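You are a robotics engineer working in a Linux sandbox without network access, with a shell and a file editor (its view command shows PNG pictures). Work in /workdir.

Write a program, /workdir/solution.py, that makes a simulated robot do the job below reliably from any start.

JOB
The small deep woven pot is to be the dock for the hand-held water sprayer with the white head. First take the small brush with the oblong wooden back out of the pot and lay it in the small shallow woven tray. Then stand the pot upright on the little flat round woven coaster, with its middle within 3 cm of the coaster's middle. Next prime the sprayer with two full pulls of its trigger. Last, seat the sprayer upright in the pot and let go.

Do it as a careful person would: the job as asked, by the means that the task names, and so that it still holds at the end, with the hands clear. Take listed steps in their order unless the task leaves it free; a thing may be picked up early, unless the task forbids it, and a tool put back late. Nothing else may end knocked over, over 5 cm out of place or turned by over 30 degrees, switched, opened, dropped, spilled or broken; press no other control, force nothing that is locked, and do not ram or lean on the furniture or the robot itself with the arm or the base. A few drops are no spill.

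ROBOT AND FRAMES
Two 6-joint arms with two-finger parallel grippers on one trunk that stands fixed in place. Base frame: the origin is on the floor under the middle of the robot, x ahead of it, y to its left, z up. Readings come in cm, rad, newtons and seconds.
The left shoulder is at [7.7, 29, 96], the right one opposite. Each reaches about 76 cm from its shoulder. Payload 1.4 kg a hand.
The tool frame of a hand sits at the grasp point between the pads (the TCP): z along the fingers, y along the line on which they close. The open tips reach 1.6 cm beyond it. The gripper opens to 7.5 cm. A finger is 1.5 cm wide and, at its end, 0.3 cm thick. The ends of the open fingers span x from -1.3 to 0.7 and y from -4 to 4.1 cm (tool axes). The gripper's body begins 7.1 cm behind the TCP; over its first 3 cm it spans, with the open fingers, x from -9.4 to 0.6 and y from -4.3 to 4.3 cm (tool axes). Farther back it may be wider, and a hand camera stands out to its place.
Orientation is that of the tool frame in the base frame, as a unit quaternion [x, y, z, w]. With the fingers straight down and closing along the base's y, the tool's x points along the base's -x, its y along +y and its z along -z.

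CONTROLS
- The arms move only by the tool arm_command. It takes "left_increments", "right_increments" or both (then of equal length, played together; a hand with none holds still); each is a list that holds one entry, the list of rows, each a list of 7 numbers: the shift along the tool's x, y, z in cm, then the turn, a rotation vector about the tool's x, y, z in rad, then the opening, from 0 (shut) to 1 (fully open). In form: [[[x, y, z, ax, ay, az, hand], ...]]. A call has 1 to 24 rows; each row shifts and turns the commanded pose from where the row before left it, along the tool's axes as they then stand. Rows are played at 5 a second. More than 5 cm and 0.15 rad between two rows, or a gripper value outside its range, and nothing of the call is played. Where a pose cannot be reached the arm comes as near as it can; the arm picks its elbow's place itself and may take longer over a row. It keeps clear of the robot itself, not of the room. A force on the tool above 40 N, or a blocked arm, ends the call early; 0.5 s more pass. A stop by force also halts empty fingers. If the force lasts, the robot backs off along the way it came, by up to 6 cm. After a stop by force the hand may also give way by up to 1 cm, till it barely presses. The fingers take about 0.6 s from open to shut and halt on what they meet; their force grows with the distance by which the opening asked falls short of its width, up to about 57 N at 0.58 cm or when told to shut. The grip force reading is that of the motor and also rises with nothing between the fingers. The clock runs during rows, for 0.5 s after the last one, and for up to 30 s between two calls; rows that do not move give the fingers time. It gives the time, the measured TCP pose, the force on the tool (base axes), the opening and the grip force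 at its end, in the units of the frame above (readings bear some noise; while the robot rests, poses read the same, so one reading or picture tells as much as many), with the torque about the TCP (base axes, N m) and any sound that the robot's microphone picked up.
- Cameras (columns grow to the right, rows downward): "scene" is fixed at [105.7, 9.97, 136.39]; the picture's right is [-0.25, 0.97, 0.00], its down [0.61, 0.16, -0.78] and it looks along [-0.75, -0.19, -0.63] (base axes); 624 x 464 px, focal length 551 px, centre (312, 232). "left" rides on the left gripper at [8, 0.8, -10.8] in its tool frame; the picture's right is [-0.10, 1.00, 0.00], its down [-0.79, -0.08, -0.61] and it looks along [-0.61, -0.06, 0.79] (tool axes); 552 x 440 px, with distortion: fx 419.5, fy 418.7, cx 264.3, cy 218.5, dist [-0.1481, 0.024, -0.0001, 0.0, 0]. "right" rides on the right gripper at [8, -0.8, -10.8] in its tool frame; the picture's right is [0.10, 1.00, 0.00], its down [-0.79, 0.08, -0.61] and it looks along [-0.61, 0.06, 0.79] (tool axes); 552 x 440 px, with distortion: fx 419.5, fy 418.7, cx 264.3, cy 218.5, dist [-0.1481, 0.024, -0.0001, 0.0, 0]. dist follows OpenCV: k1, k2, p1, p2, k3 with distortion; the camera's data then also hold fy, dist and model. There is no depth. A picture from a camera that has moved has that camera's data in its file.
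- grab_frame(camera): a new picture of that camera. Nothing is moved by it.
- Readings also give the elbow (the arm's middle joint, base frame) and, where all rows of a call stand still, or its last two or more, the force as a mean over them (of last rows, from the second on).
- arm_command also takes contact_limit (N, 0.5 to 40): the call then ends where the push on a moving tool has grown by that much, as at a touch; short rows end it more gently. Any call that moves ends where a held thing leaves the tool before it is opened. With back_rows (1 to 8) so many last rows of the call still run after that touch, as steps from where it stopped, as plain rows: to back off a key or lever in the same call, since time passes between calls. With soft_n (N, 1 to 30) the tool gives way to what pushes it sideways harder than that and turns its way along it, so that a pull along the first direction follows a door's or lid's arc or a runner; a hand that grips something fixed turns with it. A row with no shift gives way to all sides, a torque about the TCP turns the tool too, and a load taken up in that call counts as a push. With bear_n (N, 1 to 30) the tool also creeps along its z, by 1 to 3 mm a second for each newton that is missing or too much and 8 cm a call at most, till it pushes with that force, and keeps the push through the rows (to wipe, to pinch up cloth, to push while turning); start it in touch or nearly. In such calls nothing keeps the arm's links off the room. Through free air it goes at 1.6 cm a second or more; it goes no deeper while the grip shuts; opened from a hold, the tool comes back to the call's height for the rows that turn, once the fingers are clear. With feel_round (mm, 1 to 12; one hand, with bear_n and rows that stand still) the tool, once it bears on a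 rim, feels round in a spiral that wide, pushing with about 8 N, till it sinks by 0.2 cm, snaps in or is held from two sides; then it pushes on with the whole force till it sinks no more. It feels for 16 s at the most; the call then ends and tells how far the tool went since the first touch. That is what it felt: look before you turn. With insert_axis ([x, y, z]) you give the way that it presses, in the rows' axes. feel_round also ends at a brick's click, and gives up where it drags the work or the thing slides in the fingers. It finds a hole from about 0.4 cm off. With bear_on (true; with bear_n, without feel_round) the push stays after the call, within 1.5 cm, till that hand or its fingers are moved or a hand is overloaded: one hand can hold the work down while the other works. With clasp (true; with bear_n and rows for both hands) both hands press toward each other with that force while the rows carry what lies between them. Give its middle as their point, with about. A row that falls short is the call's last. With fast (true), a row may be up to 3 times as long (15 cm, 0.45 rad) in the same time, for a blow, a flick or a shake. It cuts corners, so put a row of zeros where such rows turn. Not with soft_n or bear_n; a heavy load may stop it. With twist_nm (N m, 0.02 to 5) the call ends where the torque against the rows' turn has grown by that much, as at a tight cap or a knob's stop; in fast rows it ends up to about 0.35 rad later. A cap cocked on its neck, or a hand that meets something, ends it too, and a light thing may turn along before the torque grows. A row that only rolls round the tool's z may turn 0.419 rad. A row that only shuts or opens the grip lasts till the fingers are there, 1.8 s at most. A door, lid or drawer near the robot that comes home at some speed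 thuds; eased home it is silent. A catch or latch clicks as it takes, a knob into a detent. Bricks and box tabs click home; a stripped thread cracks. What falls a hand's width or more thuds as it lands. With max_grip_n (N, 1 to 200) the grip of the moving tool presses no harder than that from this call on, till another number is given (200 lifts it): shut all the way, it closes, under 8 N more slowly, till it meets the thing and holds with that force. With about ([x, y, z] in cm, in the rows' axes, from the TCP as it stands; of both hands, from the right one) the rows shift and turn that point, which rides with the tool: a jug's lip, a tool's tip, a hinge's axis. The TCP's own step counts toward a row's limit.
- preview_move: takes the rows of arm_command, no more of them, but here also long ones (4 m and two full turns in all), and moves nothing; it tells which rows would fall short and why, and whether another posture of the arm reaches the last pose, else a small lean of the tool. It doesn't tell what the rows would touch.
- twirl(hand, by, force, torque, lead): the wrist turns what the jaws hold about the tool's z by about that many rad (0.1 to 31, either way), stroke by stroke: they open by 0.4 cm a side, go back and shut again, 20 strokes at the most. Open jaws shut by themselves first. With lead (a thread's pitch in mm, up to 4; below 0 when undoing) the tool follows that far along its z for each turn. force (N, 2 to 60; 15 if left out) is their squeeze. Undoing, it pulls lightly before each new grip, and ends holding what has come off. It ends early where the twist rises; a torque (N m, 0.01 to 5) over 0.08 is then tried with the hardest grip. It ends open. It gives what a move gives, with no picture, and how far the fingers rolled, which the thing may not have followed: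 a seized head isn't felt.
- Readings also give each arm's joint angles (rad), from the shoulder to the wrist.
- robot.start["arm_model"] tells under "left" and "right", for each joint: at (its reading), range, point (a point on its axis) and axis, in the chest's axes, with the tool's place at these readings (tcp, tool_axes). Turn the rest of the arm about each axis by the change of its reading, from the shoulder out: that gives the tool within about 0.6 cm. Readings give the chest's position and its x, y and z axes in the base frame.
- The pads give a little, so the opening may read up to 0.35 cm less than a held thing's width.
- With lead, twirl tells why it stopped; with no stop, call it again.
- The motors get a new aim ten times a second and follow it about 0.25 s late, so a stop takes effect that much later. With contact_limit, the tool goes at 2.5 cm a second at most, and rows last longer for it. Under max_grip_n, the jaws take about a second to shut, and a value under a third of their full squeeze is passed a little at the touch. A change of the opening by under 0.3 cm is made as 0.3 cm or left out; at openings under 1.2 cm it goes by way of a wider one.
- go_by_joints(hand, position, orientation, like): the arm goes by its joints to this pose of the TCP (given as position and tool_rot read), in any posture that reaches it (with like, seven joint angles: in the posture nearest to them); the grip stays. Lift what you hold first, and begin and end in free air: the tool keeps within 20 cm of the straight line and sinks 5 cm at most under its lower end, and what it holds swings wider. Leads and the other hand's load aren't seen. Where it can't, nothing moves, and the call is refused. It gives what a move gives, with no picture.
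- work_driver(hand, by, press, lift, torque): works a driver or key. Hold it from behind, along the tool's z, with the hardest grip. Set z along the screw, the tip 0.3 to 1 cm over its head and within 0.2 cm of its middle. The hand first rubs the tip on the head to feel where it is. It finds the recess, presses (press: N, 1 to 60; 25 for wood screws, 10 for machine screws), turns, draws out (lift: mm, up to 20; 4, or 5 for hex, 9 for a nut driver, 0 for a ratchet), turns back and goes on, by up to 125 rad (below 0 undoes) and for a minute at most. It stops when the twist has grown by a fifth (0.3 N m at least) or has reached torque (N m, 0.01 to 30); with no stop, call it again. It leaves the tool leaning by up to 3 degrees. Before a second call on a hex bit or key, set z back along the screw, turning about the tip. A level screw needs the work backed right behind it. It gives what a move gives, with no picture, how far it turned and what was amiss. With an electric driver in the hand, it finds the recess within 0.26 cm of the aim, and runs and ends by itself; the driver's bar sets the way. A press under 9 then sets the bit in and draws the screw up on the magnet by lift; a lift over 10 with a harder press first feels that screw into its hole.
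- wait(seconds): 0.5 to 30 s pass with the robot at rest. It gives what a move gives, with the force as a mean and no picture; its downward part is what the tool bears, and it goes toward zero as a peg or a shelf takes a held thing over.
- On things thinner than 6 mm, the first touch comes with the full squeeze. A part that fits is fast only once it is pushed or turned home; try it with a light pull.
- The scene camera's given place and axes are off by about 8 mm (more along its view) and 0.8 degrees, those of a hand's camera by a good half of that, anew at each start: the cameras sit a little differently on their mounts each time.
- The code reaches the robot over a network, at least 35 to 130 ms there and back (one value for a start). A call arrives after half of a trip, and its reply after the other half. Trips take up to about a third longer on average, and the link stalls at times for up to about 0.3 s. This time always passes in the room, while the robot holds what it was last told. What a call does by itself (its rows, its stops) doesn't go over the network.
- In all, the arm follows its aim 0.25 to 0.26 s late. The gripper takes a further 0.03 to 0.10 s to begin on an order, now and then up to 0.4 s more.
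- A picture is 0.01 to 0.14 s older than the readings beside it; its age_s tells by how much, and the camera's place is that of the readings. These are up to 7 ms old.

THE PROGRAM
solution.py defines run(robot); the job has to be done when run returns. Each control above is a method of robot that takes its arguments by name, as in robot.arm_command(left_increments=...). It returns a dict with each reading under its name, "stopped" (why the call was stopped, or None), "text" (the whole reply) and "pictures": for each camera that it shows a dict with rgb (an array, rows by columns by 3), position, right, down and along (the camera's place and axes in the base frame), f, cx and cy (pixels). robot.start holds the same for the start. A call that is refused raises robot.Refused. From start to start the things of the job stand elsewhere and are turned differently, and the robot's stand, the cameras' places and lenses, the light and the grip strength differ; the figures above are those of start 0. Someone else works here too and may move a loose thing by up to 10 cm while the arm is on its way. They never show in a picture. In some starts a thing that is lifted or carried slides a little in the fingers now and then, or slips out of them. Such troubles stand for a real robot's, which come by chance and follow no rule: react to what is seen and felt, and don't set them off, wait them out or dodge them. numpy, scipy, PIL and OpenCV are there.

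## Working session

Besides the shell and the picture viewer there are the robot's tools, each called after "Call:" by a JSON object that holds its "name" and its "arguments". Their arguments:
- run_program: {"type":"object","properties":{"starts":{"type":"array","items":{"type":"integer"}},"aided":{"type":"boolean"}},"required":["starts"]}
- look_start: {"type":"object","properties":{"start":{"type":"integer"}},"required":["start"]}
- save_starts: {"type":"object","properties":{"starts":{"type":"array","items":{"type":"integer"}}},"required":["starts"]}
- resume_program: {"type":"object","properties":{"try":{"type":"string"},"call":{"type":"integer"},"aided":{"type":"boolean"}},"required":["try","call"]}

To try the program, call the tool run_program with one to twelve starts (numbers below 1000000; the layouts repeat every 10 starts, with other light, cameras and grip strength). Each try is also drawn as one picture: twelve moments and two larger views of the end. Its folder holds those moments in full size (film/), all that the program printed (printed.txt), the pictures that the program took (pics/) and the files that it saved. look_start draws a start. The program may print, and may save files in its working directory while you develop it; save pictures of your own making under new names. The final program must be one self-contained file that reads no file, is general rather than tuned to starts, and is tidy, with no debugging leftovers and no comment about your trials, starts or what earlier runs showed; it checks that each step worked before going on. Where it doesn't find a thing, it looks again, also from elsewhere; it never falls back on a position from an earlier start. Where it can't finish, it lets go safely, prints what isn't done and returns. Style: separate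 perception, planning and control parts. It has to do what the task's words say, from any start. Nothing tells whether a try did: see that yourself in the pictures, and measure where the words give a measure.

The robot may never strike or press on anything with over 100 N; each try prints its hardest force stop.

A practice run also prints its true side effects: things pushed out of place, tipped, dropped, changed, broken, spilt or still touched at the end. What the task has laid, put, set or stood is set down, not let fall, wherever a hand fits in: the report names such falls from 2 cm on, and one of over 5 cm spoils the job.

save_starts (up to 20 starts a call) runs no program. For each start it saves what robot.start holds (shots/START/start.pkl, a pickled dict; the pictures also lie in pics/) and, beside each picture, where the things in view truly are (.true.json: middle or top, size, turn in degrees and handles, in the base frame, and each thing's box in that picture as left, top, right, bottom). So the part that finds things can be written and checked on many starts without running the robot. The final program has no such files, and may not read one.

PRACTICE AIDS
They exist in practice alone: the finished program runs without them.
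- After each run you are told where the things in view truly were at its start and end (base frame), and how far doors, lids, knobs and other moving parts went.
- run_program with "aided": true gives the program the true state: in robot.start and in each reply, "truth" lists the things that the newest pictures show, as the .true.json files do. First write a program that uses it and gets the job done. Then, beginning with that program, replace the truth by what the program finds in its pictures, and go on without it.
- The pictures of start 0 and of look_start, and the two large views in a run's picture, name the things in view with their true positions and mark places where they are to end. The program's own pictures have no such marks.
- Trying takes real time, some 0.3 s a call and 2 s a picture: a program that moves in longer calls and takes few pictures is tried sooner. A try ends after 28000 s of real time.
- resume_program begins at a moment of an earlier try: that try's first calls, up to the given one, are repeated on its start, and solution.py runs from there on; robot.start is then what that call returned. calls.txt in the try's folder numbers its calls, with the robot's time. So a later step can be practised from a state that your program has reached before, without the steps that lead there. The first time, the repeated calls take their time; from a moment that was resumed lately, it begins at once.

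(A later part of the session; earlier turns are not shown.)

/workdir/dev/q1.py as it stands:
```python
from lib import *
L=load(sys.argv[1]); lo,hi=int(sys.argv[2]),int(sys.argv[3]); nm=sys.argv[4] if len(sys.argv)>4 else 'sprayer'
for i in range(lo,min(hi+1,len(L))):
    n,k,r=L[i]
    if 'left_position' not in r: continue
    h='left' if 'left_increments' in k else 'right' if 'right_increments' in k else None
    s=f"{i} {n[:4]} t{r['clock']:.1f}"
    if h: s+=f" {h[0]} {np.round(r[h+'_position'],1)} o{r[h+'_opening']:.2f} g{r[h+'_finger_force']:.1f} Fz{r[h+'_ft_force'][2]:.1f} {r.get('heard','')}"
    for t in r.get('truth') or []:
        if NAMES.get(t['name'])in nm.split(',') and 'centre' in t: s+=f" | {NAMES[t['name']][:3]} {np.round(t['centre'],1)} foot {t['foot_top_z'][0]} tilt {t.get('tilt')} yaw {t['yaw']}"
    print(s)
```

Call:
{"name": "run_program", "arguments": {"starts": [131,132,133,134,135,136,137,138,139,140], "aided": true}}

```text
start 131: the program ran to its end; ended at 238 s after 161 calls; force stops 0; side effects: none; picture: runs/012_start131/film.png
truly, at the start (base frame, cm): small bristle brush middle [38.1, 1.0, 74.1], turned -90.0 degrees; small woven tray middle [38.0, -25.3, 73.1], turned -1.0 degrees; woven pot middle [38.1, 1.0, 75.0], turned -90.0 degrees; woven coaster middle [61.7, 1.9, 72.2], turned -115.0 degrees; trigger of the sprayer middle [51.1, 20.9, 89.1], turned to -0.0 degrees (shut 0.0, open 20.0); water sprayer middle [51.1, 17.0, 79.8], turned -90.0 degrees; woven pot top [38.1, 1.0, 72.3], turned -90.0 degrees; spray head of the water sprayer middle [51.1, 18.7, 83.1], turned -90.0 degrees
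truly, at the end (base frame, cm): small bristle brush middle [38.2, -25.3, 74.1], turned -151.0 degrees; small woven tray middle [38.0, -25.3, 73.1], turned -1.0 degrees; woven pot middle [62.3, 1.7, 75.3], turned -86.0 degrees; woven coaster middle [61.7, 1.9, 72.2], turned -115.0 degrees; trigger of the sprayer middle [65.4, 4.9, 89.9], turned to -0.0 degrees (shut 0.0, open 20.0); water sprayer middle [63.5, 1.5, 80.6], turned -119.0 degrees; lid middle [46.0, -49.0, 83.9], turned -90.0 degrees; wood varnish tin middle [46.0, -49.0, 77.8], turned -90.0 degrees; whole vine middle [45.1, 51.3, 72.4]; whole vine middle [46.2, 52.0, 72.4]; peeled vine middle [30.6, 57.6, 72.1]; paint brush middle [57.1, -37.0, 72.8], turned 85.0 degrees; whole vine middle [36.3, 66.3, 72.4]
truly, parts that move: trigger of the sprayer turns from 0 (shut) to 20 (open) degrees: -0 at the start, -0 to 20 on the way, -0 at the end
[made brush slip at call 20 ]
Trying to lay the brush in the tray: the brush has slipped
The job is done.

start 132: the program ran to its end; ended at 223 s after 154 calls; force stops 0; side effects: none; picture: runs/012_start132/film.png
truly, at the start (base frame, cm): small bristle brush middle [47.0, -11.8, 74.1], turned -90.0 degrees; small woven tray middle [45.0, -32.4, 73.1], turned 90.0 degrees; woven pot middle [47.0, -11.8, 75.0], turned -90.0 degrees; woven coaster middle [67.9, -13.2, 72.2], turned -130.0 degrees; trigger of the sprayer middle [60.0, 8.1, 89.1], turned to -0.0 degrees (shut 0.0, open 20.0); water sprayer middle [60.0, 4.2, 79.8], turned -90.0 degrees; woven pot top [47.0, -11.8, 72.3], turned -90.0 degrees; spray head of the water sprayer middle [60.0, 5.9, 83.1], turned -90.0 degrees; lid middle [46.0, -49.0, 83.9],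 turned -90.0 degrees; wood varnish tin middle [46.0, -49.0, 77.8], turned -90.0 degrees
truly, at the end (base frame, cm): small bristle brush middle [45.8, -32.4, 74.1], turned -56.0 degrees; small woven tray middle [45.0, -32.4, 73.1], turned 90.0 degrees; woven pot middle [68.2, -13.0, 75.3], turned -98.0 degrees; trigger of the sprayer middle [71.3, -9.4, 89.9], turned to -0.0 degrees (shut 0.0, open 20.0); water sprayer middle [69.3, -12.8, 80.6], turned -119.0 degrees; lid middle [46.0, -49.0, 83.9], turned -90.0 degrees; wood varnish tin middle [46.0, -49.0, 77.8], turned -90.0 degrees; whole vine middle [45.1, 51.3, 72.4]; peeled vine middle [30.6, 57.5, 72.1]; whole vine middle [46.2, 52.0, 72.4]; spray head of the water sprayer middle [70.2, -11.3, 83.9], turned -119.0 degrees; paint brush middle [66.0, -49.8, 72.8], turned 85.0 degrees
truly, parts that move: trigger of the sprayer turns from 0 (shut) to 20 (open) degrees: -0 at the start, -0 to 20 on the way, -0 at the end
[made brush slip at call 18 ]
Trying to lay the brush in the tray: the brush has slipped
The job is done.

start 133: the program ran to its end; ended at 218 s after 150 calls; force stops 0; side effects: none; picture: runs/012_start133/film.png
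truly, at the start (base frame, cm): small bristle brush middle [48.0, -9.0, 74.1], turned -90.0 degrees; small woven tray middle [50.3, -29.3, 73.1], turned -66.0 degrees; woven pot middle [48.0, -9.0, 75.0], turned -90.0 degrees; woven coaster middle [69.9, -5.9, 72.2], turned -134.0 degrees; trigger of the sprayer middle [61.0, 10.9, 89.1], turned to -0.0 degrees (shut 0.0, open 20.0); water sprayer middle [61.0, 7.0, 79.8], turned -90.0 degrees; woven pot top [48.0, -9.0, 72.3], turned -90.0 degrees; spray head of the water sprayer middle [61.0, 8.7, 83.1], turned -90.0 degrees
truly, at the end (base frame, cm): small bristle brush middle [50.3, -29.4, 74.2], turned -168.0 degrees; small woven tray middle [50.3, -29.4, 73.1], turned -66.0 degrees; woven pot middle [70.4, -5.7, 75.3], turned -105.0 degrees; woven coaster middle [69.9, -5.9, 72.2], turned -134.0 degrees; trigger of the sprayer middle [73.6, -1.7, 89.9], turned to -0.0 degrees (shut 0.0, open 20.0); water sprayer middle [71.8, -5.2, 80.6], turned -118.0 degrees; peeled vine middle [35.6, 47.5, 72.1]; whole vine middle [50.1, 41.3, 72.4]; whole vine middle [51.2, 42.0, 72.4]; lid middle [51.0, -59.0, 83.9], turned -90.0 degrees; whole vine middle [51.2, 50.9, 72.4]; wood varnish tin middle [51.0, -59.0, 77.8], turned -90.0 degrees; long whole vine middle [35.3, 67.5, 72.2]; paint brush middle [67.0, -47.0, 72.8], turned 85.0 degrees
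truly, parts that move: trigger of the sprayer turns from 0 (shut) to 20 (open) degrees: -0 at the start, -0 to 20 on the way, -0 at the end
[made brush slip at call 18 ]
Trying to lay the brush in the tray: the brush has slipped
The job is done.

start 134: the program ran to its end; ended at 236 s after 171 calls; force stops 0; side effects: none; picture: runs/012_start134/film.png
truly, at the start (base frame, cm): small bristle brush middle [47.0, -10.2, 74.1], turned -90.0 degrees; small woven tray middle [39.5, -27.1, 73.1], turned 92.0 degrees; woven pot middle [47.0, -10.2, 75.0], turned -90.0 degrees; woven coaster middle [71.1, -15.9, 72.2], turned 167.0 degrees; trigger of the sprayer middle [60.0, 9.7, 89.1], turned to -0.0 degrees (shut 0.0, open 20.0); water sprayer middle [60.0, 5.8, 79.8], turned -90.0 degrees; woven pot top [47.0, -10.2, 72.3], turned -90.0 degrees; spray head of the water sprayer middle [60.0, 7.5, 83.1], turned -90.0 degrees; lid middle [46.0, -49.0, 83.9], turned -90.0 degrees; wood varnish tin middle [46.0, -49.0, 77.8], turned -90.0 degrees
truly, at the end (base frame, cm): small bristle brush middle [39.6, -27.1, 74.1], turned -140.0 degrees; small woven tray middle [39.5, -27.1, 73.1], turned 92.0 degrees; woven pot middle [70.4, -16.1, 75.3], turned -69.0 degrees; woven coaster middle [71.1, -15.9, 72.2], turned 167.0 degrees; trigger of the sprayer middle [73.7, -13.2, 89.9], turned to -0.0 degrees (shut 0.0, open 20.0); water sprayer middle [71.2, -16.2, 80.6], turned -130.0 degrees; lid middle [46.0, -49.0, 83.9], turned -90.0 degrees; wood varnish tin middle [46.0, -49.0, 77.8], turned -90.0 degrees; whole vine middle [45.1, 51.3, 72.4]; peeled vine middle [30.6, 57.5, 72.1]; whole vine middle [46.2, 52.0, 72.4]
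truly, parts that move: trigger of the sprayer turns from 0 (shut) to 20 (open) degrees: -0 at the start, -0 to 20 on the way, -0 at the end
[made brush slip at call 24 ]
Trying to lay the brush in the tray: the brush has slipped
The job is done.

start 135: the program ran to its end; ended at 305 s after 209 calls; force stops 0; side effects: none; picture: runs/012_start135/film.png
truly, at the start (base frame, cm): small bristle brush middle [47.0, 16.5, 74.1], turned -90.0 degrees; small woven tray middle [43.3, -13.7, 73.1], turned -148.0 degrees; woven pot middle [47.0, 16.5, 75.0], turned -90.0 degrees; woven coaster middle [68.6, 13.4, 72.2], turned -164.0 degrees; trigger of the sprayer middle [60.0, 36.4, 89.1], turned to -0.0 degrees (shut 0.0, open 20.0); water sprayer middle [60.0, 32.5, 79.8], turned -90.0 degrees; woven pot top [47.0, 16.5, 72.3], turned -90.0 degrees; lid middle [46.0, -49.0, 83.9], turned -90.0 degrees; wood varnish tin middle [46.0, -49.0, 77.8], turned -90.0 degrees; paint brush middle [66.0, -21.5, 72.8], turned 85.0 degrees; spray head of the water sprayer middle [60.0, 34.2, 83.1], turned -90.0 degrees; whole vine middle [45.1, 51.3, 72.4]; whole vine middle [46.2, 52.0, 72.4]; peeled vine middle [30.6, 57.6, 72.1]; short piece of vine middle [34.2, 60.3, 72.1]
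truly, at the end (base frame, cm): small bristle brush middle [43.4, -14.1, 74.1], turned -69.0 degrees; small woven tray middle [43.3, -13.7, 73.1], turned -147.0 degrees; woven pot middle [69.1, 13.4, 75.3], turned -99.0 degrees; woven coaster middle [68.6, 13.4, 72.2], turned -164.0 degrees; trigger of the sprayer middle [73.1, 14.8, 89.9], turned to -0.0 degrees (shut 0.0, open 20.0); water sprayer middle [70.5, 11.9, 80.6], turned -132.0 degrees; wood varnish tin middle [46.0, -49.0, 77.8], turned -90.0 degrees; whole vine middle [45.1, 51.3, 72.4]; peeled vine middle [30.6, 57.6, 72.1]; whole vine middle [46.2, 52.0, 72.4]; whole vine middle [46.1, 60.9, 72.4]; whole vine middle [36.3, 66.3, 72.4]; paint brush middle [66.0, -21.5, 72.8], turned 85.0 degrees
truly, parts that move: trigger of the sprayer turns from 0 (shut) to 20 (open) degrees: -0 at the start, -0 to 20 on the way, -0 at the end
Trying to lay the brush in the tray: the brush has slipped
[made brush slip at call 39 ]
Trying to lay the brush in the tray: the brush has slipped
Trying to seat the sprayer in the pot: the sprayer has slipped
Letting go: the left arm was stopped in row 1 (left hand): the held thing left the tool; the commanded pose is now the measured one
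The job is done.

start 136: the program ran to its end; ended at 461 s after 289 calls; force stops 1, the hardest at 40 N; side effects: none; picture: runs/012_start136/film.png
truly, at the start (base frame, cm): small bristle brush middle [54.6, -9.0, 74.1], turned -90.0 degrees; small woven tray middle [59.3, -30.2, 73.1], turned -170.0 degrees; woven pot middle [54.6, -9.0, 75.0], turned -90.0 degrees; woven coaster middle [74.1, -5.2, 72.2], turned -151.0 degrees; trigger of the sprayer middle [67.6, 10.9, 89.1], turned to -0.0 degrees (shut 0.0, open 20.0); water sprayer middle [67.6, 7.0, 79.8], turned -90.0 degrees; woven pot top [54.6, -9.0, 72.3], turned -90.0 degrees; lid middle [46.0, -59.0, 83.9], turned -90.0 degrees; wood varnish tin middle [46.0, -59.0, 77.8], turned -90.0 degrees; spray head of the water sprayer middle [67.6, 8.7, 83.1], turned -90.0 degrees
truly, at the end (base frame, cm): small bristle brush middle [53.8, -33.1, 74.1], turned 170.0 degrees; small woven tray middle [52.7, -32.9, 73.1], turned -171.0 degrees; woven pot middle [74.1, -5.3, 75.3], turned -60.0 degrees; trigger of the sprayer middle [77.2, -2.0, 89.9], turned to -0.0 degrees (shut 0.0, open 20.0); water sprayer middle [75.2, -5.4, 80.6], turned -120.0 degrees; peeled vine middle [30.6, 47.5, 72.1]; whole vine middle [45.1, 41.3, 72.4]; whole vine middle [46.2, 42.0, 72.4]; lid middle [46.0, -59.0, 83.9], turned -90.0 degrees; whole vine middle [36.3, 56.3, 72.4]; whole vine middle [46.2, 50.9, 72.4]; wood varnish tin middle [46.0, -59.0, 77.8], turned -90.0 degrees; whole vine middle [40.0, 66.3, 72.7]; long whole vine middle [30.3, 67.5, 72.2]
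truly, parts that move: trigger of the sprayer turns from 0 (shut) to 20 (open) degrees: -0 at the start, -0 to 20 on the way, -0 at the end
[made brush slip at call 19 ]
Trying to lay the brush in the tray: the brush has slipped
Trying to lay the brush in the tray: the right arm was stopped in row 1 (right hand): the force on the tool passed its limit at 40 N (the readings are from after the stop); the commanded pose is now the measured one
Trying to lay the brush in the tray: can't find the brush
Trying to lay the brush in the tray: can't find the brush
Trying to lay the brush in the tray: can't find the brush
Trying to lay the brush in the tray: the brush is not where it was
The job is done.

start 137: the program ran to its end; ended at 233 s after 152 calls; force stops 0; side effects: none; picture: runs/012_start137/film.png
truly, at the start (base frame, cm): small bristle brush middle [52.0, -3.9, 74.1], turned -90.0 degrees; small woven tray middle [44.3, -23.5, 73.1], turned 112.0 degrees; woven pot middle [52.0, -3.9, 75.0], turned -90.0 degrees; woven coaster middle [72.4, 0.2, 72.2], turned -28.0 degrees; trigger of the sprayer middle [65.0, 16.0, 89.1], turned to -0.0 degrees (shut 0.0, open 20.0); water sprayer middle [65.0, 12.1, 79.8], turned -90.0 degrees; woven pot top [52.0, -3.9, 72.3], turned -90.0 degrees; spray head of the water sprayer middle [65.0, 13.8, 83.1], turned -90.0 degrees; whole vine middle [50.1, 41.3, 72.4]; peeled vine middle [35.6, 47.5, 72.1]
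truly, at the end (base frame, cm): small bristle brush middle [44.3, -23.7, 74.2], turned 155.0 degrees; small woven tray middle [44.2, -23.7, 73.1], turned 111.0 degrees; woven pot middle [71.9, 0.2, 75.3], turned -93.0 degrees; trigger of the sprayer middle [73.8, 3.7, 89.9], turned to -0.0 degrees (shut 0.0, open 20.0); water sprayer middle [72.7, -0.1, 80.6], turned -106.0 degrees; peeled vine middle [35.6, 47.5, 72.1]; whole vine middle [50.1, 41.3, 72.4]; whole vine middle [51.2, 42.0, 72.4]; lid middle [51.0, -59.0, 83.9], turned -90.0 degrees; whole vine middle [41.3, 56.3, 72.4]; whole vine middle [51.2, 50.9, 72.4]; wood varnish tin middle [51.0, -59.0, 77.8], turned -90.0 degrees; long whole vine middle [35.3, 67.5, 72.2]; whole vine middle [45.0, 66.3, 72.7]
truly, parts that move: trigger of the sprayer turns from 0 (shut) to 20 (open) degrees: -0 at the start, -0 to 20 on the way, -0 at the end
[made brush slip at call 17 ]
Trying to lay the brush in the tray: the brush has slipped
The job is done.

start 138: the program ran to its end; ended at 238 s after 151 calls; force stops 0; side effects: none; picture: runs/012_start138/film.png
truly, at the start (base frame, cm): small bristle brush middle [47.0, 1.9, 74.1], turned -90.0 degrees; small woven tray middle [43.6, -22.7, 73.1], turned -8.0 degrees; woven pot middle [47.0, 1.9, 75.0], turned -90.0 degrees; woven coaster middle [66.3, 2.2, 72.2], turned -152.0 degrees; trigger of the sprayer middle [60.0, 21.8, 89.1], turned to -0.0 degrees (shut 0.0, open 20.0); water sprayer middle [60.0, 17.9, 79.8], turned -90.0 degrees; woven pot top [47.0, 1.9, 72.3], turned -90.0 degrees; spray head of the water sprayer middle [60.0, 19.6, 83.1], turned -90.0 degrees
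truly, at the end (base frame, cm): small bristle brush middle [43.9, -22.6, 74.2], turned -16.0 degrees; small woven tray middle [43.6, -22.7, 73.1], turned -8.0 degrees; woven pot middle [67.1, 2.6, 75.3], turned -104.0 degrees; woven coaster middle [66.3, 2.2, 72.2], turned -152.0 degrees; trigger of the sprayer middle [69.3, 6.5, 89.9], turned to -0.0 degrees (shut 0.0, open 20.0); water sprayer middle [68.0, 2.8, 80.6], turned -109.0 degrees; peeled vine middle [30.6, 52.5, 72.1]; whole vine middle [45.1, 46.3, 72.4]; whole vine middle [46.2, 47.0, 72.4]; wood varnish tin middle [46.0, -54.0, 77.8], turned -90.0 degrees; whole vine middle [46.2, 55.9, 72.4]; whole vine middle [36.3, 61.3, 72.4]; paint brush middle [66.0, -36.1, 72.8], turned 85.0 degrees
truly, parts that move: trigger of the sprayer turns from 0 (shut) to 20 (open) degrees: -0 at the start, -0 to 20 on the way, -0 at the end
[made brush slip at call 17 ]
Trying to lay the brush in the tray: the brush has slipped
The job is done.

start 139: the program ran to its end; ended at 228 s after 153 calls; force stops 0; side effects: none; picture: runs/012_start139/film.png
truly, at the start (base frame, cm): small bristle brush middle [47.0, -0.6, 74.1], turned -90.0 degrees; small woven tray middle [46.9, -31.9, 73.1], turned -36.0 degrees; woven pot middle [47.0, -0.6, 75.0], turned -90.0 degrees; woven coaster middle [64.7, -1.4, 72.2], turned 11.0 degrees; trigger of the sprayer middle [60.0, 19.3, 89.1], turned to -0.0 degrees (shut 0.0, open 20.0); water sprayer middle [60.0, 15.4, 79.8], turned -90.0 degrees; woven pot top [47.0, -0.6, 72.3], turned -90.0 degrees; spray head of the water sprayer middle [60.0, 17.1, 83.1], turned -90.0 degrees
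truly, at the end (base frame, cm): small bristle brush middle [47.3, -31.9, 74.1], turned -144.0 degrees; small woven tray middle [46.9, -31.9, 73.1], turned -36.0 degrees; woven pot middle [65.2, -1.2, 75.3], turned -109.0 degrees; woven coaster middle [64.7, -1.4, 72.2], turned 11.0 degrees; trigger of the sprayer middle [68.1, 2.6, 89.9], turned to -0.0 degrees (shut 0.0, open 20.0); water sprayer middle [66.2, -0.8, 80.6], turned -119.0 degrees; peeled vine middle [30.6, 47.6, 72.1]; whole vine middle [45.1, 41.3, 72.4]; whole vine middle [46.2, 42.0, 72.4]; lid middle [46.0, -59.0, 83.9], turned -90.0 degrees; whole vine middle [36.3, 56.3, 72.4]; whole vine middle [46.1, 50.9, 72.4]; wood varnish tin middle [46.0, -59.0, 77.8], turned -90.0 degrees; whole vine middle [40.0, 66.3, 72.7]; long whole vine middle [30.3, 67.5, 72.2]; paint brush middle [66.0, -38.6, 72.8], turned 85.0 degrees
truly, parts that move: trigger of the sprayer turns from 0 (shut) to 20 (open) degrees: -0 at the start, -0 to 20 on the way, -0 at the end
[made brush slip at call 18 ]
Trying to lay the brush in the tray: the brush has slipped
The job is done.

start 140: the program ran to its end; ended at 221 s after 153 calls; force stops 0; side effects: small bristle brush was let fall 4 cm into its place; picture: runs/012_start140/film.png
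truly, at the start (base frame, cm): small bristle brush middle [39.2, -4.0, 74.1], turned -90.0 degrees; small woven tray middle [37.7, -23.3, 73.1], turned -164.0 degrees; woven pot middle [39.2, -4.0, 75.0], turned -90.0 degrees; woven coaster middle [63.7, -3.6, 72.2], turned 13.0 degrees; trigger of the sprayer middle [52.2, 15.9, 89.1], turned to -0.0 degrees (shut 0.0, open 20.0); water sprayer middle [52.2, 12.0, 79.8], turned -90.0 degrees; woven pot top [39.2, -4.0, 72.3], turned -90.0 degrees; spray head of the water sprayer middle [52.2, 13.7, 83.1], turned -90.0 degrees
truly, at the end (base frame, cm): small bristle brush middle [38.8, -22.6, 74.1], turned -140.0 degrees; small woven tray middle [37.7, -23.2, 73.1], turned -164.0 degrees; woven pot middle [63.9, -3.6, 75.3], turned -106.0 degrees; trigger of the sprayer middle [67.1, 0.1, 89.9], turned to -0.0 degrees (shut 0.0, open 20.0); water sprayer middle [65.3, -3.3, 80.6], turned -119.0 degrees; lid middle [46.0, -54.0, 83.9], turned -90.0 degrees; peeled vine middle [30.6, 52.5, 72.1]; whole vine middle [45.1, 46.3, 72.4]; whole vine middle [46.2, 47.0, 72.4]; wood varnish tin middle [46.0, -54.0, 77.8], turned -90.0 degrees; whole vine middle [46.2, 55.9, 72.4]; paint brush middle [58.2, -42.0, 72.8], turned 85.0 degrees
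truly, parts that move: trigger of the sprayer turns from 0 (shut) to 20 (open) degrees: -0 at the start, -0 to 20 on the way, -0 at the end
[made brush slip at call 20 ]
Trying to lay the brush in the tray: the brush has slipped
The job is done.
```

```bash
cd /workdir/dev; python hz.py 012_start13[56] 2>&1 | tail -40; python hz.py 012_start140 2>&1 | tail; python rp.py 012_start136 -v -r 15,75 2>&1 | cut -c1-220 | tail -90
```

```text
012_start135 210 calls 
   15 brush (was held) moved [ 0.  -0.3  0.7] since 14 tilt 0->10 yaw -90.0->-90.0 hand 2 
   19 brush (was held) moved [ 0.   0.5 -0.6] since 18 tilt 9->0 yaw -90.0->-90.0 hand 3 
   152 sprayer (was held) moved [ 0.5 -1.6  0.5] since 151 tilt 0->15 yaw -89.0->-96.0 hand 9 
   153 stopped in row 1 (left hand): the held thing left the tool; the comman 
   158 sprayer moved [-1.  -1.3  0. ] since 157 tilt 16->13 yaw -99.0->-99.0 hand 9 
   159 sprayer moved [-1.8 -2.3 -0.1] since 158 tilt 13->12 yaw -99.0->-99.0 hand 9 
   160 sprayer moved [-1.6 -2.2  0. ] since 159 tilt 12->12 yaw -99.0->-99.0 hand 9 
   165 sprayer moved [ 0.3 -2.  -0.4] since 161 tilt 12->0 yaw -100.0->-98.0 hand 25 
   182 stopped in row 5 (right hand): the arm was blocked; the commanded pose 
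   194 sprayer in hand [-1.7  0.   1.1] tilt 1->2 o3.55 foot 74.5 
   195 sprayer in hand [ 1.4  0.2 -0.7] tilt 2->1 o3.55 foot 72.9 
   197 sprayer in hand [ 1.9  0.1 -1.4] tilt 1->2 o3.55 foot 72.7
012_start136 290 calls 
   19 brush (was held) moved [ 1.8 -2.1 -8.4] since 18 tilt 1->90 yaw -108.0->-173.0 hand 8 
   20 tray moved [-6.7 -2.2  0. ] since 19 tilt 0->0 yaw -170.0->-171.0 hand 16 
   42 stopped in row 1 (right hand): the force on the tool passed its limit  
   47 brush in hand [-0.5 -0.2 -0.1] tilt 107->91 o3.33 foot 83.6 
   51 brush in hand [ 0.4  0.6 -0. ] tilt 91->96 o3.33 foot 94.0 
   155 brush in hand [-0.   0.2  0.2] tilt 90->82 o3.31 foot 78.5 
   157 brush (was held) moved [ 0.4  3.7 -8.1] since 156 tilt 79->0 yaw -150.0->170.0 hand 11
012_start140 154 calls 
   20 brush (was held) moved [-0.7 -2.8 -4.8] since 19 tilt 1->0 yaw -113.0->-110.0 hand 5 
   44 brush in hand [ 1.  -0.   1.6] tilt 0->0 o3.48 foot 73.0
 15 r pick/set_opening n2 at[54.4 -7.8 74.7] m[-0.   0.  -0.2] 0d o3.52 F[-5 -2  0]   
 16 r pick/take_weight n4 at[54.4 -7.8 77. ] m[-0.6 -0.2 -1.9] 2d o3.52 F[ 1  1 -3]   
 17 r move/put n5 at[54.7 -9.  83.1] m[-0.1  0.4  0.4] 1d o3.52 F[12  5 -1]   
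 18 r move/put n5 at[ 56.  -14.8  83. ] m[-0.1 -0.1 -0.1] 0d o3.52 F[-6  0 -2]   
[made brush slip at call 19 ]
 19 r move/put n6 at[ 57.4 -19.7  81.8] m[0.4 0.2 1.4] 2d o4.03 F[0 0 1]   
Trying to lay the brush in the tray: the brush has slipped
 20 r still_holds/set_opening n4 at[ 57.4 -19.8  81.8] m[ 0.  -0.1  0. ] 0d o0.00 F[-3  0  1]   
 21 r still_holds/set_opening n4 at[ 57.4 -19.8  81.8] m[ 0. -0.  0.] 0d o0.00 F[-4  0  1]   
 22 r still_holds/set_opening n4 at[ 57.4 -19.8  81.8] m[0. 0. 0.] 0d o0.00 F[-4  0  1]   
 23 r release/set_opening n4 at[ 57.4 -19.8  81.8] m[ 0. -0.  0.] 0d o5.98 F[-5  1  0]   
 24 r release/leave n5 at[ 57.1 -20.3  85. ] m[-0.3 -0.1 -1.3] 2d o5.98 F[ 1  0 -2]   
 25 r release/leave n3 at[ 56.6 -20.9  87.5] m[-0.   0.1 -0.1] 0d o5.98 F[ 0  0 -3]   
 26 r release/leave n4 at[ 56.3 -21.6  90.5] m[ 0.1 -0.1  0. ] 0d o5.98 F[-4  1 -2]   
 27 r look_down_on/go n10 at[ 51.8 -21.6  83.8] m[ 0.7 -0.2  1.6] 3d o5.98 F[3 0 2]   
     28s: tra XX 0/0.00, pot 60/1.00, coa 60/1.00, spr 139/0.97, tra 53/0.95, bru 59/1.00 29l: tra XX 28/0.60, pot 33/0.75, spr 43/0.93, tra 38/0.73, bru XX 0/0.00 30r: tra XX 0/0.00, pot 25/0.83, tra XX 13/1.00, bru 59/
 31 r reach/go n8 at[ 56.  -18.4  83.1] m[-0.4  0.3 -0.1] 1d o5.98 F[5 1 3]   
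 32 r reach/set_opening n2 at[ 56.  -18.4  83.1] m[-0. -0. -0.] 0d o5.98 F[1 1 2]   
     33s: tra 46/1.00, pot 60/1.00, coa 60/1.00, bru 59/1.00, spr 139/0.97 34r: pot 18/0.82, coa 33/0.97, bru 46/1.00 || tra(-0.7,-0.5) pot(-0.4,-0.7) coa(-0.5,-0.7) bru(-0.4,-0.4,-0d,t-90) spr(-0.5,-0.5,-1d)
 35 r reach/settle n3 at[ 56.6 -18.3  80. ] m[0.1 0.1 0.1] 1d o5.98 F[0 0 2]   
     36r: pot XX 13/0.76, coa 25/1.00, bru 49/0.98 || coa(-0.5,-0.7) bru(-0.4,-0.4,-1d,t-90)
 37 r reach/settle n2 at[ 57.  -17.9  77.3] m[-0.5 -0.5 -0.6] 1d o5.98 F[-8  0  1]   
     38r: coa 19/1.00, bru 59/1.00 || coa(-0.5,-0.7) bru(-0.3,-0.4,-1d,t-90)
 39 r reach/settle n5 at[ 57.6 -17.3  75. ] m[ 0.1 -0.1  0.9] 0d o5.98 F[-11  -3   5]   
 40 r reach/settle n3 at[ 57.6 -17.3  74.9] m[0.6 0.2 1.2] 1d o5.96 F[-6 -3  9]   
 41 r reach/settle n1 at[ 57.6 -17.3  74.8] m[ 0.1 -0.2  0.6] 1d o5.96 F[-7 -3 12]   
 42 r pick/set_opening n2 at[ 58.  -17.5  74.7] m[ 0.4 -0.2 -0.1] 1d o3.33 F[ 8  1 -1] stopped in row 1 (right hand): the force on the tool passed its limit at 40 N (the readings are from after the stop); the commanded p
Trying to lay the brush in the tray: the right arm was stopped in row 1 (right hand): the force on the tool passed its limit at 40 N (the readings are from after the stop); the commanded pose is now the measured one
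 43 r let_go/leave n4 at[ 56.9 -17.8  76.2] m[-0.2  0.  -1.1] 1d o3.33 F[ 7  1 -3]   
 44 r let_go/leave n4 at[ 56.9 -17.9  79.4] m[0.1 0.1 0. ] 0d o3.33 F[ 8  0 -3]   
 45 r let_go/leave n4 at[ 56.4 -18.3  82.2] m[-0.4 -0.  -0.2] 1d o3.33 F[ 6  0 -1]   
 46 r let_go/leave n1 at[ 56.2 -18.5  82.6] m[-0.1  0.1 -0.2] 1d o3.33 F[ 8  0 -4]   
 47 r look_down_on/go n6 at[ 49.8 -14.7  86.5] m[ 0.2 -0.3  0.1] 1d o3.33 F[-7 -3 -2]   
     48s: tra 60/1.00, pot 60/1.00, coa 60/1.00, spr 138/0.97, bru XX 0/0.00 49l: tra 39/0.75, pot 28/0.70, spr 43/0.93, bru XX 0/0.00 50r: tra 34/1.00, pot 34/0.87, coa 60/1.00, bru 30/0.64 || tra(-0.4,-0.6) pot(-0.4,-0
 51 r watch/go n18 at[ 37.1 -31.2  96.5] m[0.  0.1 0.4] 0d o3.33 F[7 0 2]   
 52 r watch/go n8 at[ 30.8 -34.2  96.9] m[ 0.1  0.  -0. ] 0d o3.33 F[ 3 -1  2]   
     53s: tra 60/1.00, pot 60/1.00, coa 60/1.00, spr 139/0.97, bru XX 0/0.00 54l: tra 40/0.75, pot 31/0.70, spr 44/0.96, bru XX 0/0.00 55r: tra 46/0.87, pot XX 15/0.38, coa XX 0/0.00, bru XX 26/0.57 || tra(-0.3,-0.6) pot
 56 r watch/go n4 at[ 30.7 -34.3  96.8] m[-0.2  0.  -0.1] 0d o3.33 F[-3  5 -4]   
     57s: tra 60/1.00, pot 60/1.00, coa 60/1.00, spr 141/0.98, bru XX 0/0.00 58l: tra 40/0.75, pot 36/0.67, spr 44/0.96, bru XX 0/0.00 59r: tra 21/1.00, pot XX 8/0.16, coa XX 29/0.48, spr XX 0/0.00, bru XX 30/0.51 || tra
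 60 r watch/go n5 at[ 30.8 -34.2  96.7] m[ 0.1 -0.1  0.1] 1d o3.33 F[-4 -2 -3]   
     61s: tra 60/1.00, pot 60/1.00, coa 60/1.00, spr 140/0.97, bru XX 0/0.00 62l: tra 40/0.75, pot 41/0.76, spr 43/0.93, bru XX 0/0.00 63r: tra 60/1.00, pot XX 0/0.00, spr 113/0.93, bru XX 29/0.49 || tra(-0.3,-0.6) pot(-
 64 l watch/go n6 at[30.3 34.6 97.2] m[-0.4 -0.1 -0.3] 1d o7.50 F[-2  0 -2]   
 65 r watch/go n7 at[ 30.6 -34.2  96.6] m[ 0.2 -0.1  0.2] 1d o3.33 F[ 0  1 -1]   
     66s: tra 60/1.00, pot 60/1.00, coa 60/1.00, spr 140/0.97, bru XX 0/0.00 67l: pot 29/0.85, coa 33/1.00, spr 69/0.85 68r: pot XX 25/0.46, coa XX 28/0.47, pot XX 26/0.48, coa XX 30/0.50, bru XX 10/0.29 || tra(-0.4,-0.5
 69 l watch/go n7 at[30.3 34.7 97.2] m[0.5 0.2 0.3] 1d o7.50 F[4 2 2]   
 70 r watch/go n9 at[ 30.8 -34.4  96.8] m[-0.2  0.  -0.2] 1d o3.33 F[ 3 -3  3]   
     71s: tra 60/1.00, pot 60/1.00, coa 60/1.00, spr 139/0.97 72l: tra 32/0.67, pot 37/0.67, coa 24/0.80, spr 50/1.00, bru XX 11/0.37 73r: tra 38/0.73, pot 35/0.67, coa XX 0/0.00, spr 139/0.97, bru XX 14/0.47 || tra(-0.3
 74 l watch/go n8 at[30.4 34.7 97.3] m[-0.1 -0.1  0.1] 1d o7.50 F[ 1  2 -1]   
 75 r watch/go n8 at[ 30.9 -34.4  96.9] m[-0.1 -0.  -0.2] 1d o3.33 F[-2  3 -2]   
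```

View /workdir/runs/012_start136/film.png

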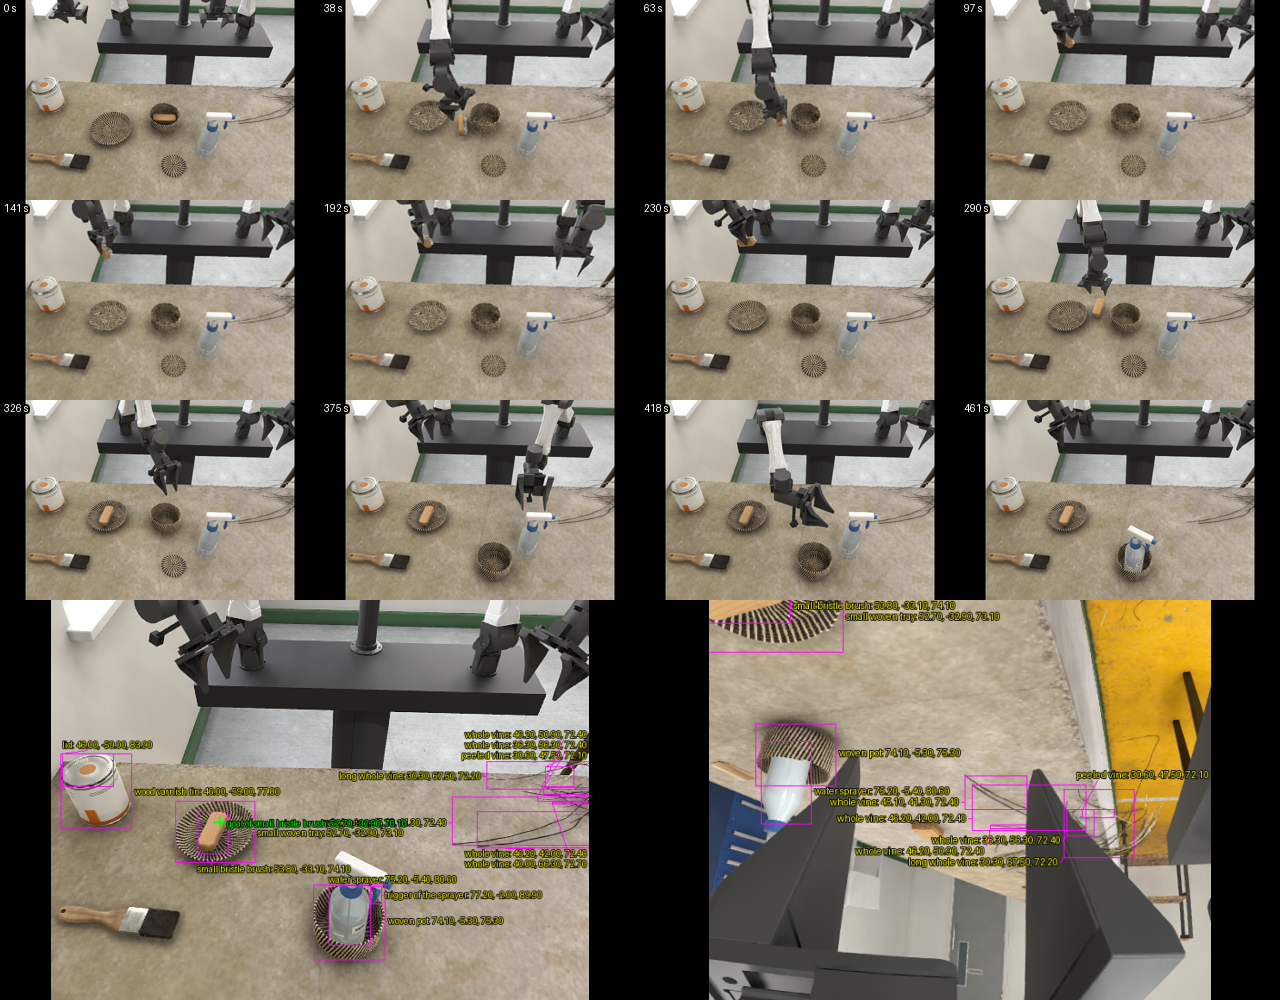

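```bash
cd /workdir/dev; python rp.py 012_start135 -v -t -r 140,170 -p 149,165 2>&1 | cut -c1-260 | tail -50; python q1.py 012_start135 148 166 sprayer 2>&1 | tail -20;  python rp.py 012_start140 -v -r 17,52 2>&1 | cut -c1-220 | tail -50; python q1.py 012_start140 17 52 brush 2>&1 | tail -40
```

```text
Trying to lay the brush in the tray: the brush has slipped
[made brush slip at call 39 ]
Trying to lay the brush in the tray: the brush has slipped
140 l reach/go n18 at[ 53.   30.3 101. ] m[-0.4  0.3  0.6] 1d o7.50 F[-1  1 -2]   
141 l reach/go n16 at[55.2 26.1 87.1] m[ 0.1 -0.3  0.2] 1d o7.50 F[-4  1  3]   
142 l reach/set_opening n2 at[55.3 26.  87.1] m[ 0.1 -0.   0. ] 0d o6.51 F[-2  1  2]   
     143s: tra 58/0.97, pot 55/0.92, bru 60/1.00, spr 102/0.89 144l: spr 99/0.88 || tra(0.2,-0.1) pot(0.7,0.0) bru(0.6,-0.1,1d) spr(0.3,0.9,2d)
        left in sprayer: [-7.6  6.  14.9] az -39 tilt 90 roll 0
145 l reach/settle n3 at[57.2 29.4 86.5] m[-0.1  0.  -0.3] 0d o6.51 F[-6  1  1]   
     146l: spr 96/0.85 || spr(0.3,0.9,2d)
        left in sprayer: [-4.4  4.  14.2] az -40 tilt 90 roll 1
147 l reach/settle n2 at[58.8 31.2 86.8] m[ 0.   0.  -0.3] 1d o6.51 F[-1  0 -1]   
     148l: spr 64/0.77 || spr(0.3,0.9,2d)
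        left in sprayer: [-2.6  2.3 14.5] az -40 tilt 90 roll 1
149 l reach/settle n4 at[60.8 33.6 88.1] m[ 0.2 -0.1  0.9] 2d o6.51 F[-1  0  0]   
150 l reach/settle n3 at[60.5 33.7 86.9] m[ 0.2 -0.1  0.2] 0d o6.51 F[0 0 2]   
151 l pick/set_opening n2 at[60.6 33.8 86.7] m[ 0.1  0.1 -0.2] 0d o3.59 F[ 3 -1  1]   
152 l pick/take_weight n5 at[60.6 33.7 89.3] m[-0.6  0.1 -3. ] 5d o3.74 F[ 2 -1 -3]   
Trying to seat the sprayer in the pot: the sprayer has slipped
153 l still_holds/set_opening n4 at[60.4 33.6 89.2] m[-0.1 -0.1 -0.1] 1d o2.60 F[-1  1  1] stopped in row 1 (left hand): the held thing left the tool; the commanded pose is now the measured one  
Letting go: the left arm was stopped in row 1 (left hand): the held thing left the tool; the commanded pose is now the measured one
154 l still_holds/set_opening n4 at[60.4 33.7 89.2] m[-0.   0.  -0.1] 0d o2.60 F[-1  0  1]   
155 l set_aside/touch_down n3 at[60.5 33.7 89.1] m[-0.1  0.1  0.9] 1d o2.56 F[-4  0  4]   
156 l set_aside/touch_down n2 at[60.5 33.8 89.1] m[ 0.1 -0.1 -0.7] 0d o2.56 F[-1  0 -1]   
157 l release/set_opening n4 at[60.3 34.  89.2] m[-0.2  0.2  0.1] 1d o6.47 F[-1  0  1]   
158 l release/leave n4 at[58.9 32.  89.1] m[ 0.3  0.4 -0.5] 0d o6.47 F[ 7  1 -3]   
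159 l release/leave n4 at[57.2 29.5 89.1] m[ 0. -0. -0.] 0d o6.47 F[ 4  2 -3]   
160 l release/leave n3 at[55.6 27.3 89.1] m[-0. -0. -0.] 0d o6.47 F[ 4  1 -3]   
161 l release/leave n1 at[55.1 26.6 89.1] m[-0.   0.1 -0. ] 0d o6.47 F[ 6  1 -3]   
     162s: tra 59/0.98, pot 56/0.93, bru 56/0.93, spr 102/0.84, coa XX 0/0.00 163l: spr XX 28/0.43 164r: tra 38/1.00, pot XX 20/0.43, bru 49/0.82 || tra(0.2,-0.1) pot(0.6,-0.0) bru(0.4,-0.1,0d) spr(-0.4,2.2,-8d,t-12) JUMP spr 8.5
165 l watch/go n18 at[ 52.6  34.9 101. ] m[-0.1 -0.6 -0.3] 1d o6.47 F[ 0 -1 -3]   
166 l watch/go n18 at[ 30.1  34.  100.4] m[0.  0.2 0.6] 0d o6.47 F[2 1 3]   
167 l watch/go n2 at[29.9 34.  97.1] m[0.1 0.1 0. ] 0d o6.47 F[3 0 3]   
168 r reach/go n18 at[ 55.9 -19.4  91.9] m[-0.3 -0.1  0.2] 0d o7.50 F[-7 -1  0]   
169 r reach/go n18 at[53.2 15.6 88.8] m[ 0.4 -0.1  0.2] 0d o7.50 F[-4 -5  4]   
170 r reach/go n1 at[52.  17.3 88.7] m[ 0.1 -0.  -0. ] 0d o7.50 F[-5 -3  4]   
149 arm_ t210.0 l [60.8 33.6 88.1] o6.51 g0.0 Fz-0.4  | spr [59.8 33.1 79.8] foot 72.0 tilt 0 yaw -89.0
150 arm_ t211.2 l [60.5 33.7 86.9] o6.51 g0.0 Fz1.7  | spr [59.8 33.1 79.8] foot 72.0 tilt 0 yaw -89.0
151 arm_ t213.6 l [60.6 33.8 86.7] o3.59 g21.9 Fz0.9  | spr [59.8 33.1 79.8] foot 72.0 tilt 0 yaw -89.0
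152 arm_ t215.1 l [60.6 33.7 89.3] o3.74 g0.2 Fz-2.7  | spr [60.3 31.5 80.3] foot 71.8 tilt 15 yaw -96.0
153 arm_ t216.2 l [60.4 33.6 89.2] o2.60 g24.8 Fz0.7  | spr [60.9 31.1 80.3] foot 71.6 tilt 18 yaw -98.0
154 arm_ t217.9 l [60.4 33.7 89.2] o2.60 g24.3 Fz0.7  | spr [60.9 31.1 80.3] foot 71.6 tilt 18 yaw -98.0
155 arm_ t219.1 l [60.5 33.7 89.1] o2.56 g22.7 Fz4.2  | spr [60.9 31.1 80.3] foot 71.6 tilt 18 yaw -98.0
156 arm_ t220.1 l [60.5 33.8 89.1] o2.56 g22.0 Fz-0.7  | spr [60.9 31.1 80.3] foot 71.6 tilt 18 yaw -98.0
157 arm_ t221.7 l [60.3 34.  89.2] o6.47 g0.1 Fz1.1  | spr [61.5 30.7 80.3] foot 71.8 tilt 16 yaw -99.0
158 arm_ t223.0 l [58.9 32.  89.1] o6.47 g0.0 Fz-2.6  | spr [60.5 29.4 80.3] foot 71.8 tilt 13 yaw -99.0
159 arm_ t224.4 l [57.2 29.5 89.1] o6.47 g0.1 Fz-2.6  | spr [58.7 27.1 80.2] foot 71.8 tilt 12 yaw -99.0
160 arm_ t225.6 l [55.6 27.3 89.1] o6.47 g0.0 Fz-3.2  | spr [57.1 24.9 80.2] foot 71.8 tilt 12 yaw -99.0
161 arm_ t226.4 l [55.1 26.6 89.1] o6.47 g0.5 Fz-3.4  | spr [56.7 24.2 80.2] foot 71.8 tilt 12 yaw -100.0
165 arm_ t234.1 l [ 52.6  34.9 101. ] o6.47 g0.0 Fz-2.6  | spr [57.  22.2 79.8] foot 72.0 tilt 0 yaw -98.0
166 arm_ t238.3 l [ 30.1  34.  100.4] o6.47 g0.2 Fz2.7  | spr [57.  22.2 79.8] foot 72.0 tilt 0 yaw -98.0
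 17 r move/put n5 at[ 38.4 -10.4  82.5] m[-0.1 -0.1  0. ] 0d o3.52 F[ 1  1 -2]   
 18 r move/put n5 at[ 38.1 -15.7  82.1] m[-0.   0.  -0.1] 0d o3.52 F[ 2  0 -1]   
 19 r move/put n5 at[ 38.2 -18.6  79. ] m[0.3 0.2 0.1] 0d o3.52 F[ 4  2 -3]   
[made brush slip at call 20 ]
 20 r move/put n4 at[ 37.6 -23.4  78.8] m[-0.  -0.2 -0.1] 0d o4.12 F[ 0  1 -2]   
Trying to lay the brush in the tray: the brush has slipped
 21 r still_holds/set_opening n4 at[ 37.6 -23.4  78.8] m[-0.1  0.   0.1] 0d o0.00 F[ 3  0 -2]   
 22 r still_holds/set_opening n4 at[ 37.6 -23.4  78.8] m[-0.  0. -0.] 0d o0.00 F[ 2  0 -1]   
 23 r still_holds/set_opening n4 at[ 37.5 -23.4  78.8] m[-0.  0.  0.] 0d o0.00 F[ 4  1 -1]   
 24 r release/set_opening n4 at[ 37.5 -23.4  78.8] m[-0.  0.  0.] 0d o5.96 F[ 2  0 -2]   
 25 r release/leave n4 at[ 37.2 -23.6  81.6] m[-0.3  0.  -0.3] 0d o5.96 F[ 3  1 -4]   
 26 r release/leave n3 at[ 37.1 -24.   84.2] m[-0.   0.1  0. ] 1d o5.96 F[ 1  0 -4]   
 27 r release/leave n3 at[ 36.9 -24.5  86.8] m[-0.   0.  -0.1] 0d o5.96 F[ 1  1 -5]   
 28 r release/leave n1 at[ 36.8 -24.6  87.8] m[ 0.  -0.1  0. ] 0d o5.96 F[ 2  1 -3]   
 29 r look_down_on/go n18 at[ 38.6 -23.6  84.3] m[ 0.4 -0.1  0.8] 1d o5.96 F[0 1 1]   
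     30s: tra 42/0.95, pot 57/0.95, coa 60/1.00, spr 137/0.96, bru 42/0.79 31l: tra XX 10/0.42, pot 32/0.70, spr 32/1.00, bru XX 0/0.00 32r: tra 38/0.97, pot 27/0.90, bru 53/1.00 || tra(0.1,0.0) pot(0.1,-0.0) coa(0.0,0.2
 33 r reach/go n18 at[ 36.8 -23.4  82.7] m[-0.1  0.1 -0.4] 2d o5.96 F[4 2 1]   
 34 r reach/go n1 at[ 36.6 -23.3  83. ] m[-0. -0. -0.] 0d o5.96 F[ 4 -1  0]   
 35 r reach/set_opening n2 at[ 36.6 -23.3  83. ] m[ 0.  0. -0.] 0d o5.96 F[4 0 0]   
     36s: tra 55/0.96, pot 58/0.97, coa 60/1.00, bru 42/0.70, spr 137/0.96 37r: tra 22/1.00, pot 36/0.86, coa 54/0.90, bru 47/1.00 || tra(0.1,-0.0) pot(0.2,-0.0) coa(0.0,0.2) bru(0.3,0.2,0d) spr(-0.1,0.2,0d)
 38 r reach/settle n3 at[ 37.  -22.3  79.8] m[ 0.4 -0.1  0.5] 2d o5.96 F[ 1 -1  2]   
     39r: tra 23/0.96, pot 24/0.75, coa 38/0.63, bru 47/0.78 || tra(0.3,0.0) pot(0.2,-0.0) coa(0.1,0.2) bru(0.4,0.2,1d)
 40 r reach/settle n2 at[ 37.  -21.8  77.1] m[-0.6  0.2 -0.3] 1d o5.96 F[-2 -1  2]   
     41r: tra 20/0.95, pot 23/0.92, coa 37/0.80, bru 45/0.75 || tra(0.3,0.0) pot(0.1,0.0) coa(0.2,0.2) bru(0.4,0.2,1d)
 42 r reach/settle n5 at[ 37.3 -21.   74.2] m[ 0.4 -0.1  0.2] 1d o5.96 F[-1 -1  2]   
 43 r pick/set_opening n2 at[ 37.4 -21.   74.2] m[0.1 0.1 0. ] 0d o3.52 F[0 0 2]   
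 44 r pick/take_weight n4 at[ 37.5 -20.9  76.7] m[-0.6 -0.1 -0.7] 2d o3.48 F[ 1 -1 -4]   
 45 r move/put n5 at[ 37.5 -22.1  78.5] m[0.2 0.1 0.1] 1d o3.48 F[ 3  2 -2]   
 46 r move/put n4 at[ 37.8 -23.   78.7] m[ 0.1 -0.1  0. ] 1d o3.48 F[ 4  0 -2]   
     47s: tra 48/0.96, pot 57/0.95, coa 60/1.00, bru 24/0.92, spr 136/0.96 48r: tra 23/0.96, pot 41/0.95, bru 38/0.93 49l: tra XX 10/0.40, pot 30/0.65, bru XX 11/0.69, spr 31/1.00 || tra(0.2,0.1) pot(0.1,0.1) coa(0.0,0.2
 50 r put/settle n1 at[ 38.3 -22.4  78.9] m[ 0.1 -0.   0.4] 1d o3.48 F[-6 -1  1]   
 51 r move/put n3 at[ 38.  -22.6  77. ] m[0.  0.2 0.1] 1d o3.48 F[0 0 1]   
 52 r move/put n1 at[ 38.2 -22.6  76.4] m[ 0.1 -0.1 -0.1] 1d o3.48 F[0 0 2]   
17 arm_ t28.4 r [ 38.4 -10.4  82.5] o3.52 g56.6 Fz-2.0  | bru [ 38.3 -10.5  82.3] foot 80.6 tilt 1 yaw -100.0
18 arm_ t30.1 r [ 38.1 -15.7  82.1] o3.52 g57.5 Fz-1.1  | bru [ 38.  -15.9  82. ] foot 80.2 tilt 0 yaw -108.0
19 arm_ t31.7 r [ 38.2 -18.6  79. ] o3.52 g56.6 Fz-3.1  | bru [ 38.  -18.7  78.9] foot 77.1 tilt 1 yaw -113.0
20 arm_ t33.1 r [ 37.6 -23.4  78.8] o4.12 g0.1 Fz-2.0  | bru [ 37.3 -21.5  74.1] foot 72.4 tilt 0 yaw -110.0
21 arm_ t34.9 r [ 37.6 -23.4  78.8] o0.00 g31.1 Fz-1.5  | bru [ 37.3 -21.5  74.1] foot 72.4 tilt 0 yaw -110.0
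22 arm_ t36.4 r [ 37.6 -23.4  78.8] o0.00 g30.7 Fz-1.0  | bru [ 37.3 -21.5  74.1] foot 72.4 tilt 0 yaw -110.0
23 arm_ t37.8 r [ 37.5 -23.4  78.8] o0.00 g30.7 Fz-1.0  | bru [ 37.3 -21.5  74.1] foot 72.4 tilt 0 yaw -110.0
24 arm_ t39.6 r [ 37.5 -23.4  78.8] o5.96 g0.0 Fz-1.6  | bru [ 37.3 -21.5  74.1] foot 72.4 tilt 0 yaw -110.0
25 arm_ t41.0 r [ 37.2 -23.6  81.6] o5.96 g0.0 Fz-4.1  | bru [ 37.3 -21.5  74.1] foot 72.4 tilt 0 yaw -110.0
26 arm_ t42.2 r [ 37.1 -24.   84.2] o5.96 g0.1 Fz-4.0  | bru [ 37.3 -21.5  74.1] foot 72.4 tilt 0 yaw -110.0
27 arm_ t43.4 r [ 36.9 -24.5  86.8] o5.96 g0.1 Fz-5.0  | bru [ 37.3 -21.5  74.1] foot 72.4 tilt 0 yaw -110.0
28 arm_ t44.2 r [ 36.8 -24.6  87.8] o5.96 g0.0 Fz-3.2  | bru [ 37.3 -21.5  74.1] foot 72.4 tilt 0 yaw -110.0
29 arm_ t48.6 r [ 38.6 -23.6  84.3] o5.96 g0.2 Fz0.6  | bru [ 37.3 -21.5  74.1] foot 72.4 tilt 0 yaw -110.0
33 arm_ t57.8 r [ 36.8 -23.4  82.7] o5.96 g0.0 Fz0.8  | bru [ 37.3 -21.5  74.1] foot 72.4 tilt 0 yaw -110.0
34 arm_ t58.6 r [ 36.6 -23.3  83. ] o5.96 g0.0 Fz-0.4  | bru [ 37.3 -21.5  74.1] foot 72.4 tilt 0 yaw -110.0
35 arm_ t59.6 r [ 36.6 -23.3  83. ] o5.96 g0.0 Fz-0.1  | bru [ 37.3 -21.5  74.1] foot 72.4 tilt 0 yaw -110.0
38 arm_ t61.7 r [ 37.  -22.3  79.8] o5.96 g0.0 Fz2.2  | bru [ 37.3 -21.5  74.1] foot 72.4 tilt 0 yaw -110.0
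40 arm_ t63.0 r [ 37.  -21.8  77.1] o5.96 g0.0 Fz1.5  | bru [ 37.3 -21.5  74.1] foot 72.4 tilt 0 yaw -110.0
42 arm_ t65.1 r [ 37.3 -21.   74.2] o5.96 g0.0 Fz1.8  | bru [ 37.3 -21.5  74.1] foot 72.4 tilt 0 yaw -110.0
43 arm_ t66.5 r [ 37.4 -21.   74.2] o3.52 g56.9 Fz2.2  | bru [ 37.3 -21.4  74.1] foot 72.4 tilt 0 yaw -110.0
44 arm_ t68.0 r [ 37.5 -20.9  76.7] o3.48 g57.0 Fz-4.5  | bru [ 37.3 -21.4  74.7] foot 73.0 tilt 0 yaw -110.0
45 arm_ t69.7 r [ 37.5 -22.1  78.5] o3.48 g56.7 Fz-2.1  | bru [ 37.2 -22.4  76.6] foot 74.9 tilt 0 yaw -122.0
46 arm_ t71.1 r [ 37.8 -23.   78.7] o3.48 g57.4 Fz-2.4  | bru [ 37.4 -23.4  76.9] foot 75.1 tilt 1 yaw -140.0
50 arm_ t73.3 r [ 38.3 -22.4  78.9] o3.48 g56.5 Fz1.1  | bru [ 37.9 -22.8  77.2] foot 75.2 tilt 3 yaw -139.0
51 arm_ t74.5 r [ 38.  -22.6  77. ] o3.48 g56.9 Fz1.4  | bru [ 37.5 -22.9  75.3] foot 73.2 tilt 4 yaw -139.0
52 arm_ t75.3 r [ 38.2 -22.6  76.4] o3.48 g57.5 Fz1.8  | bru [ 37.8 -23.   74.6] foot 72.6 tilt 4 yaw -139.0
```

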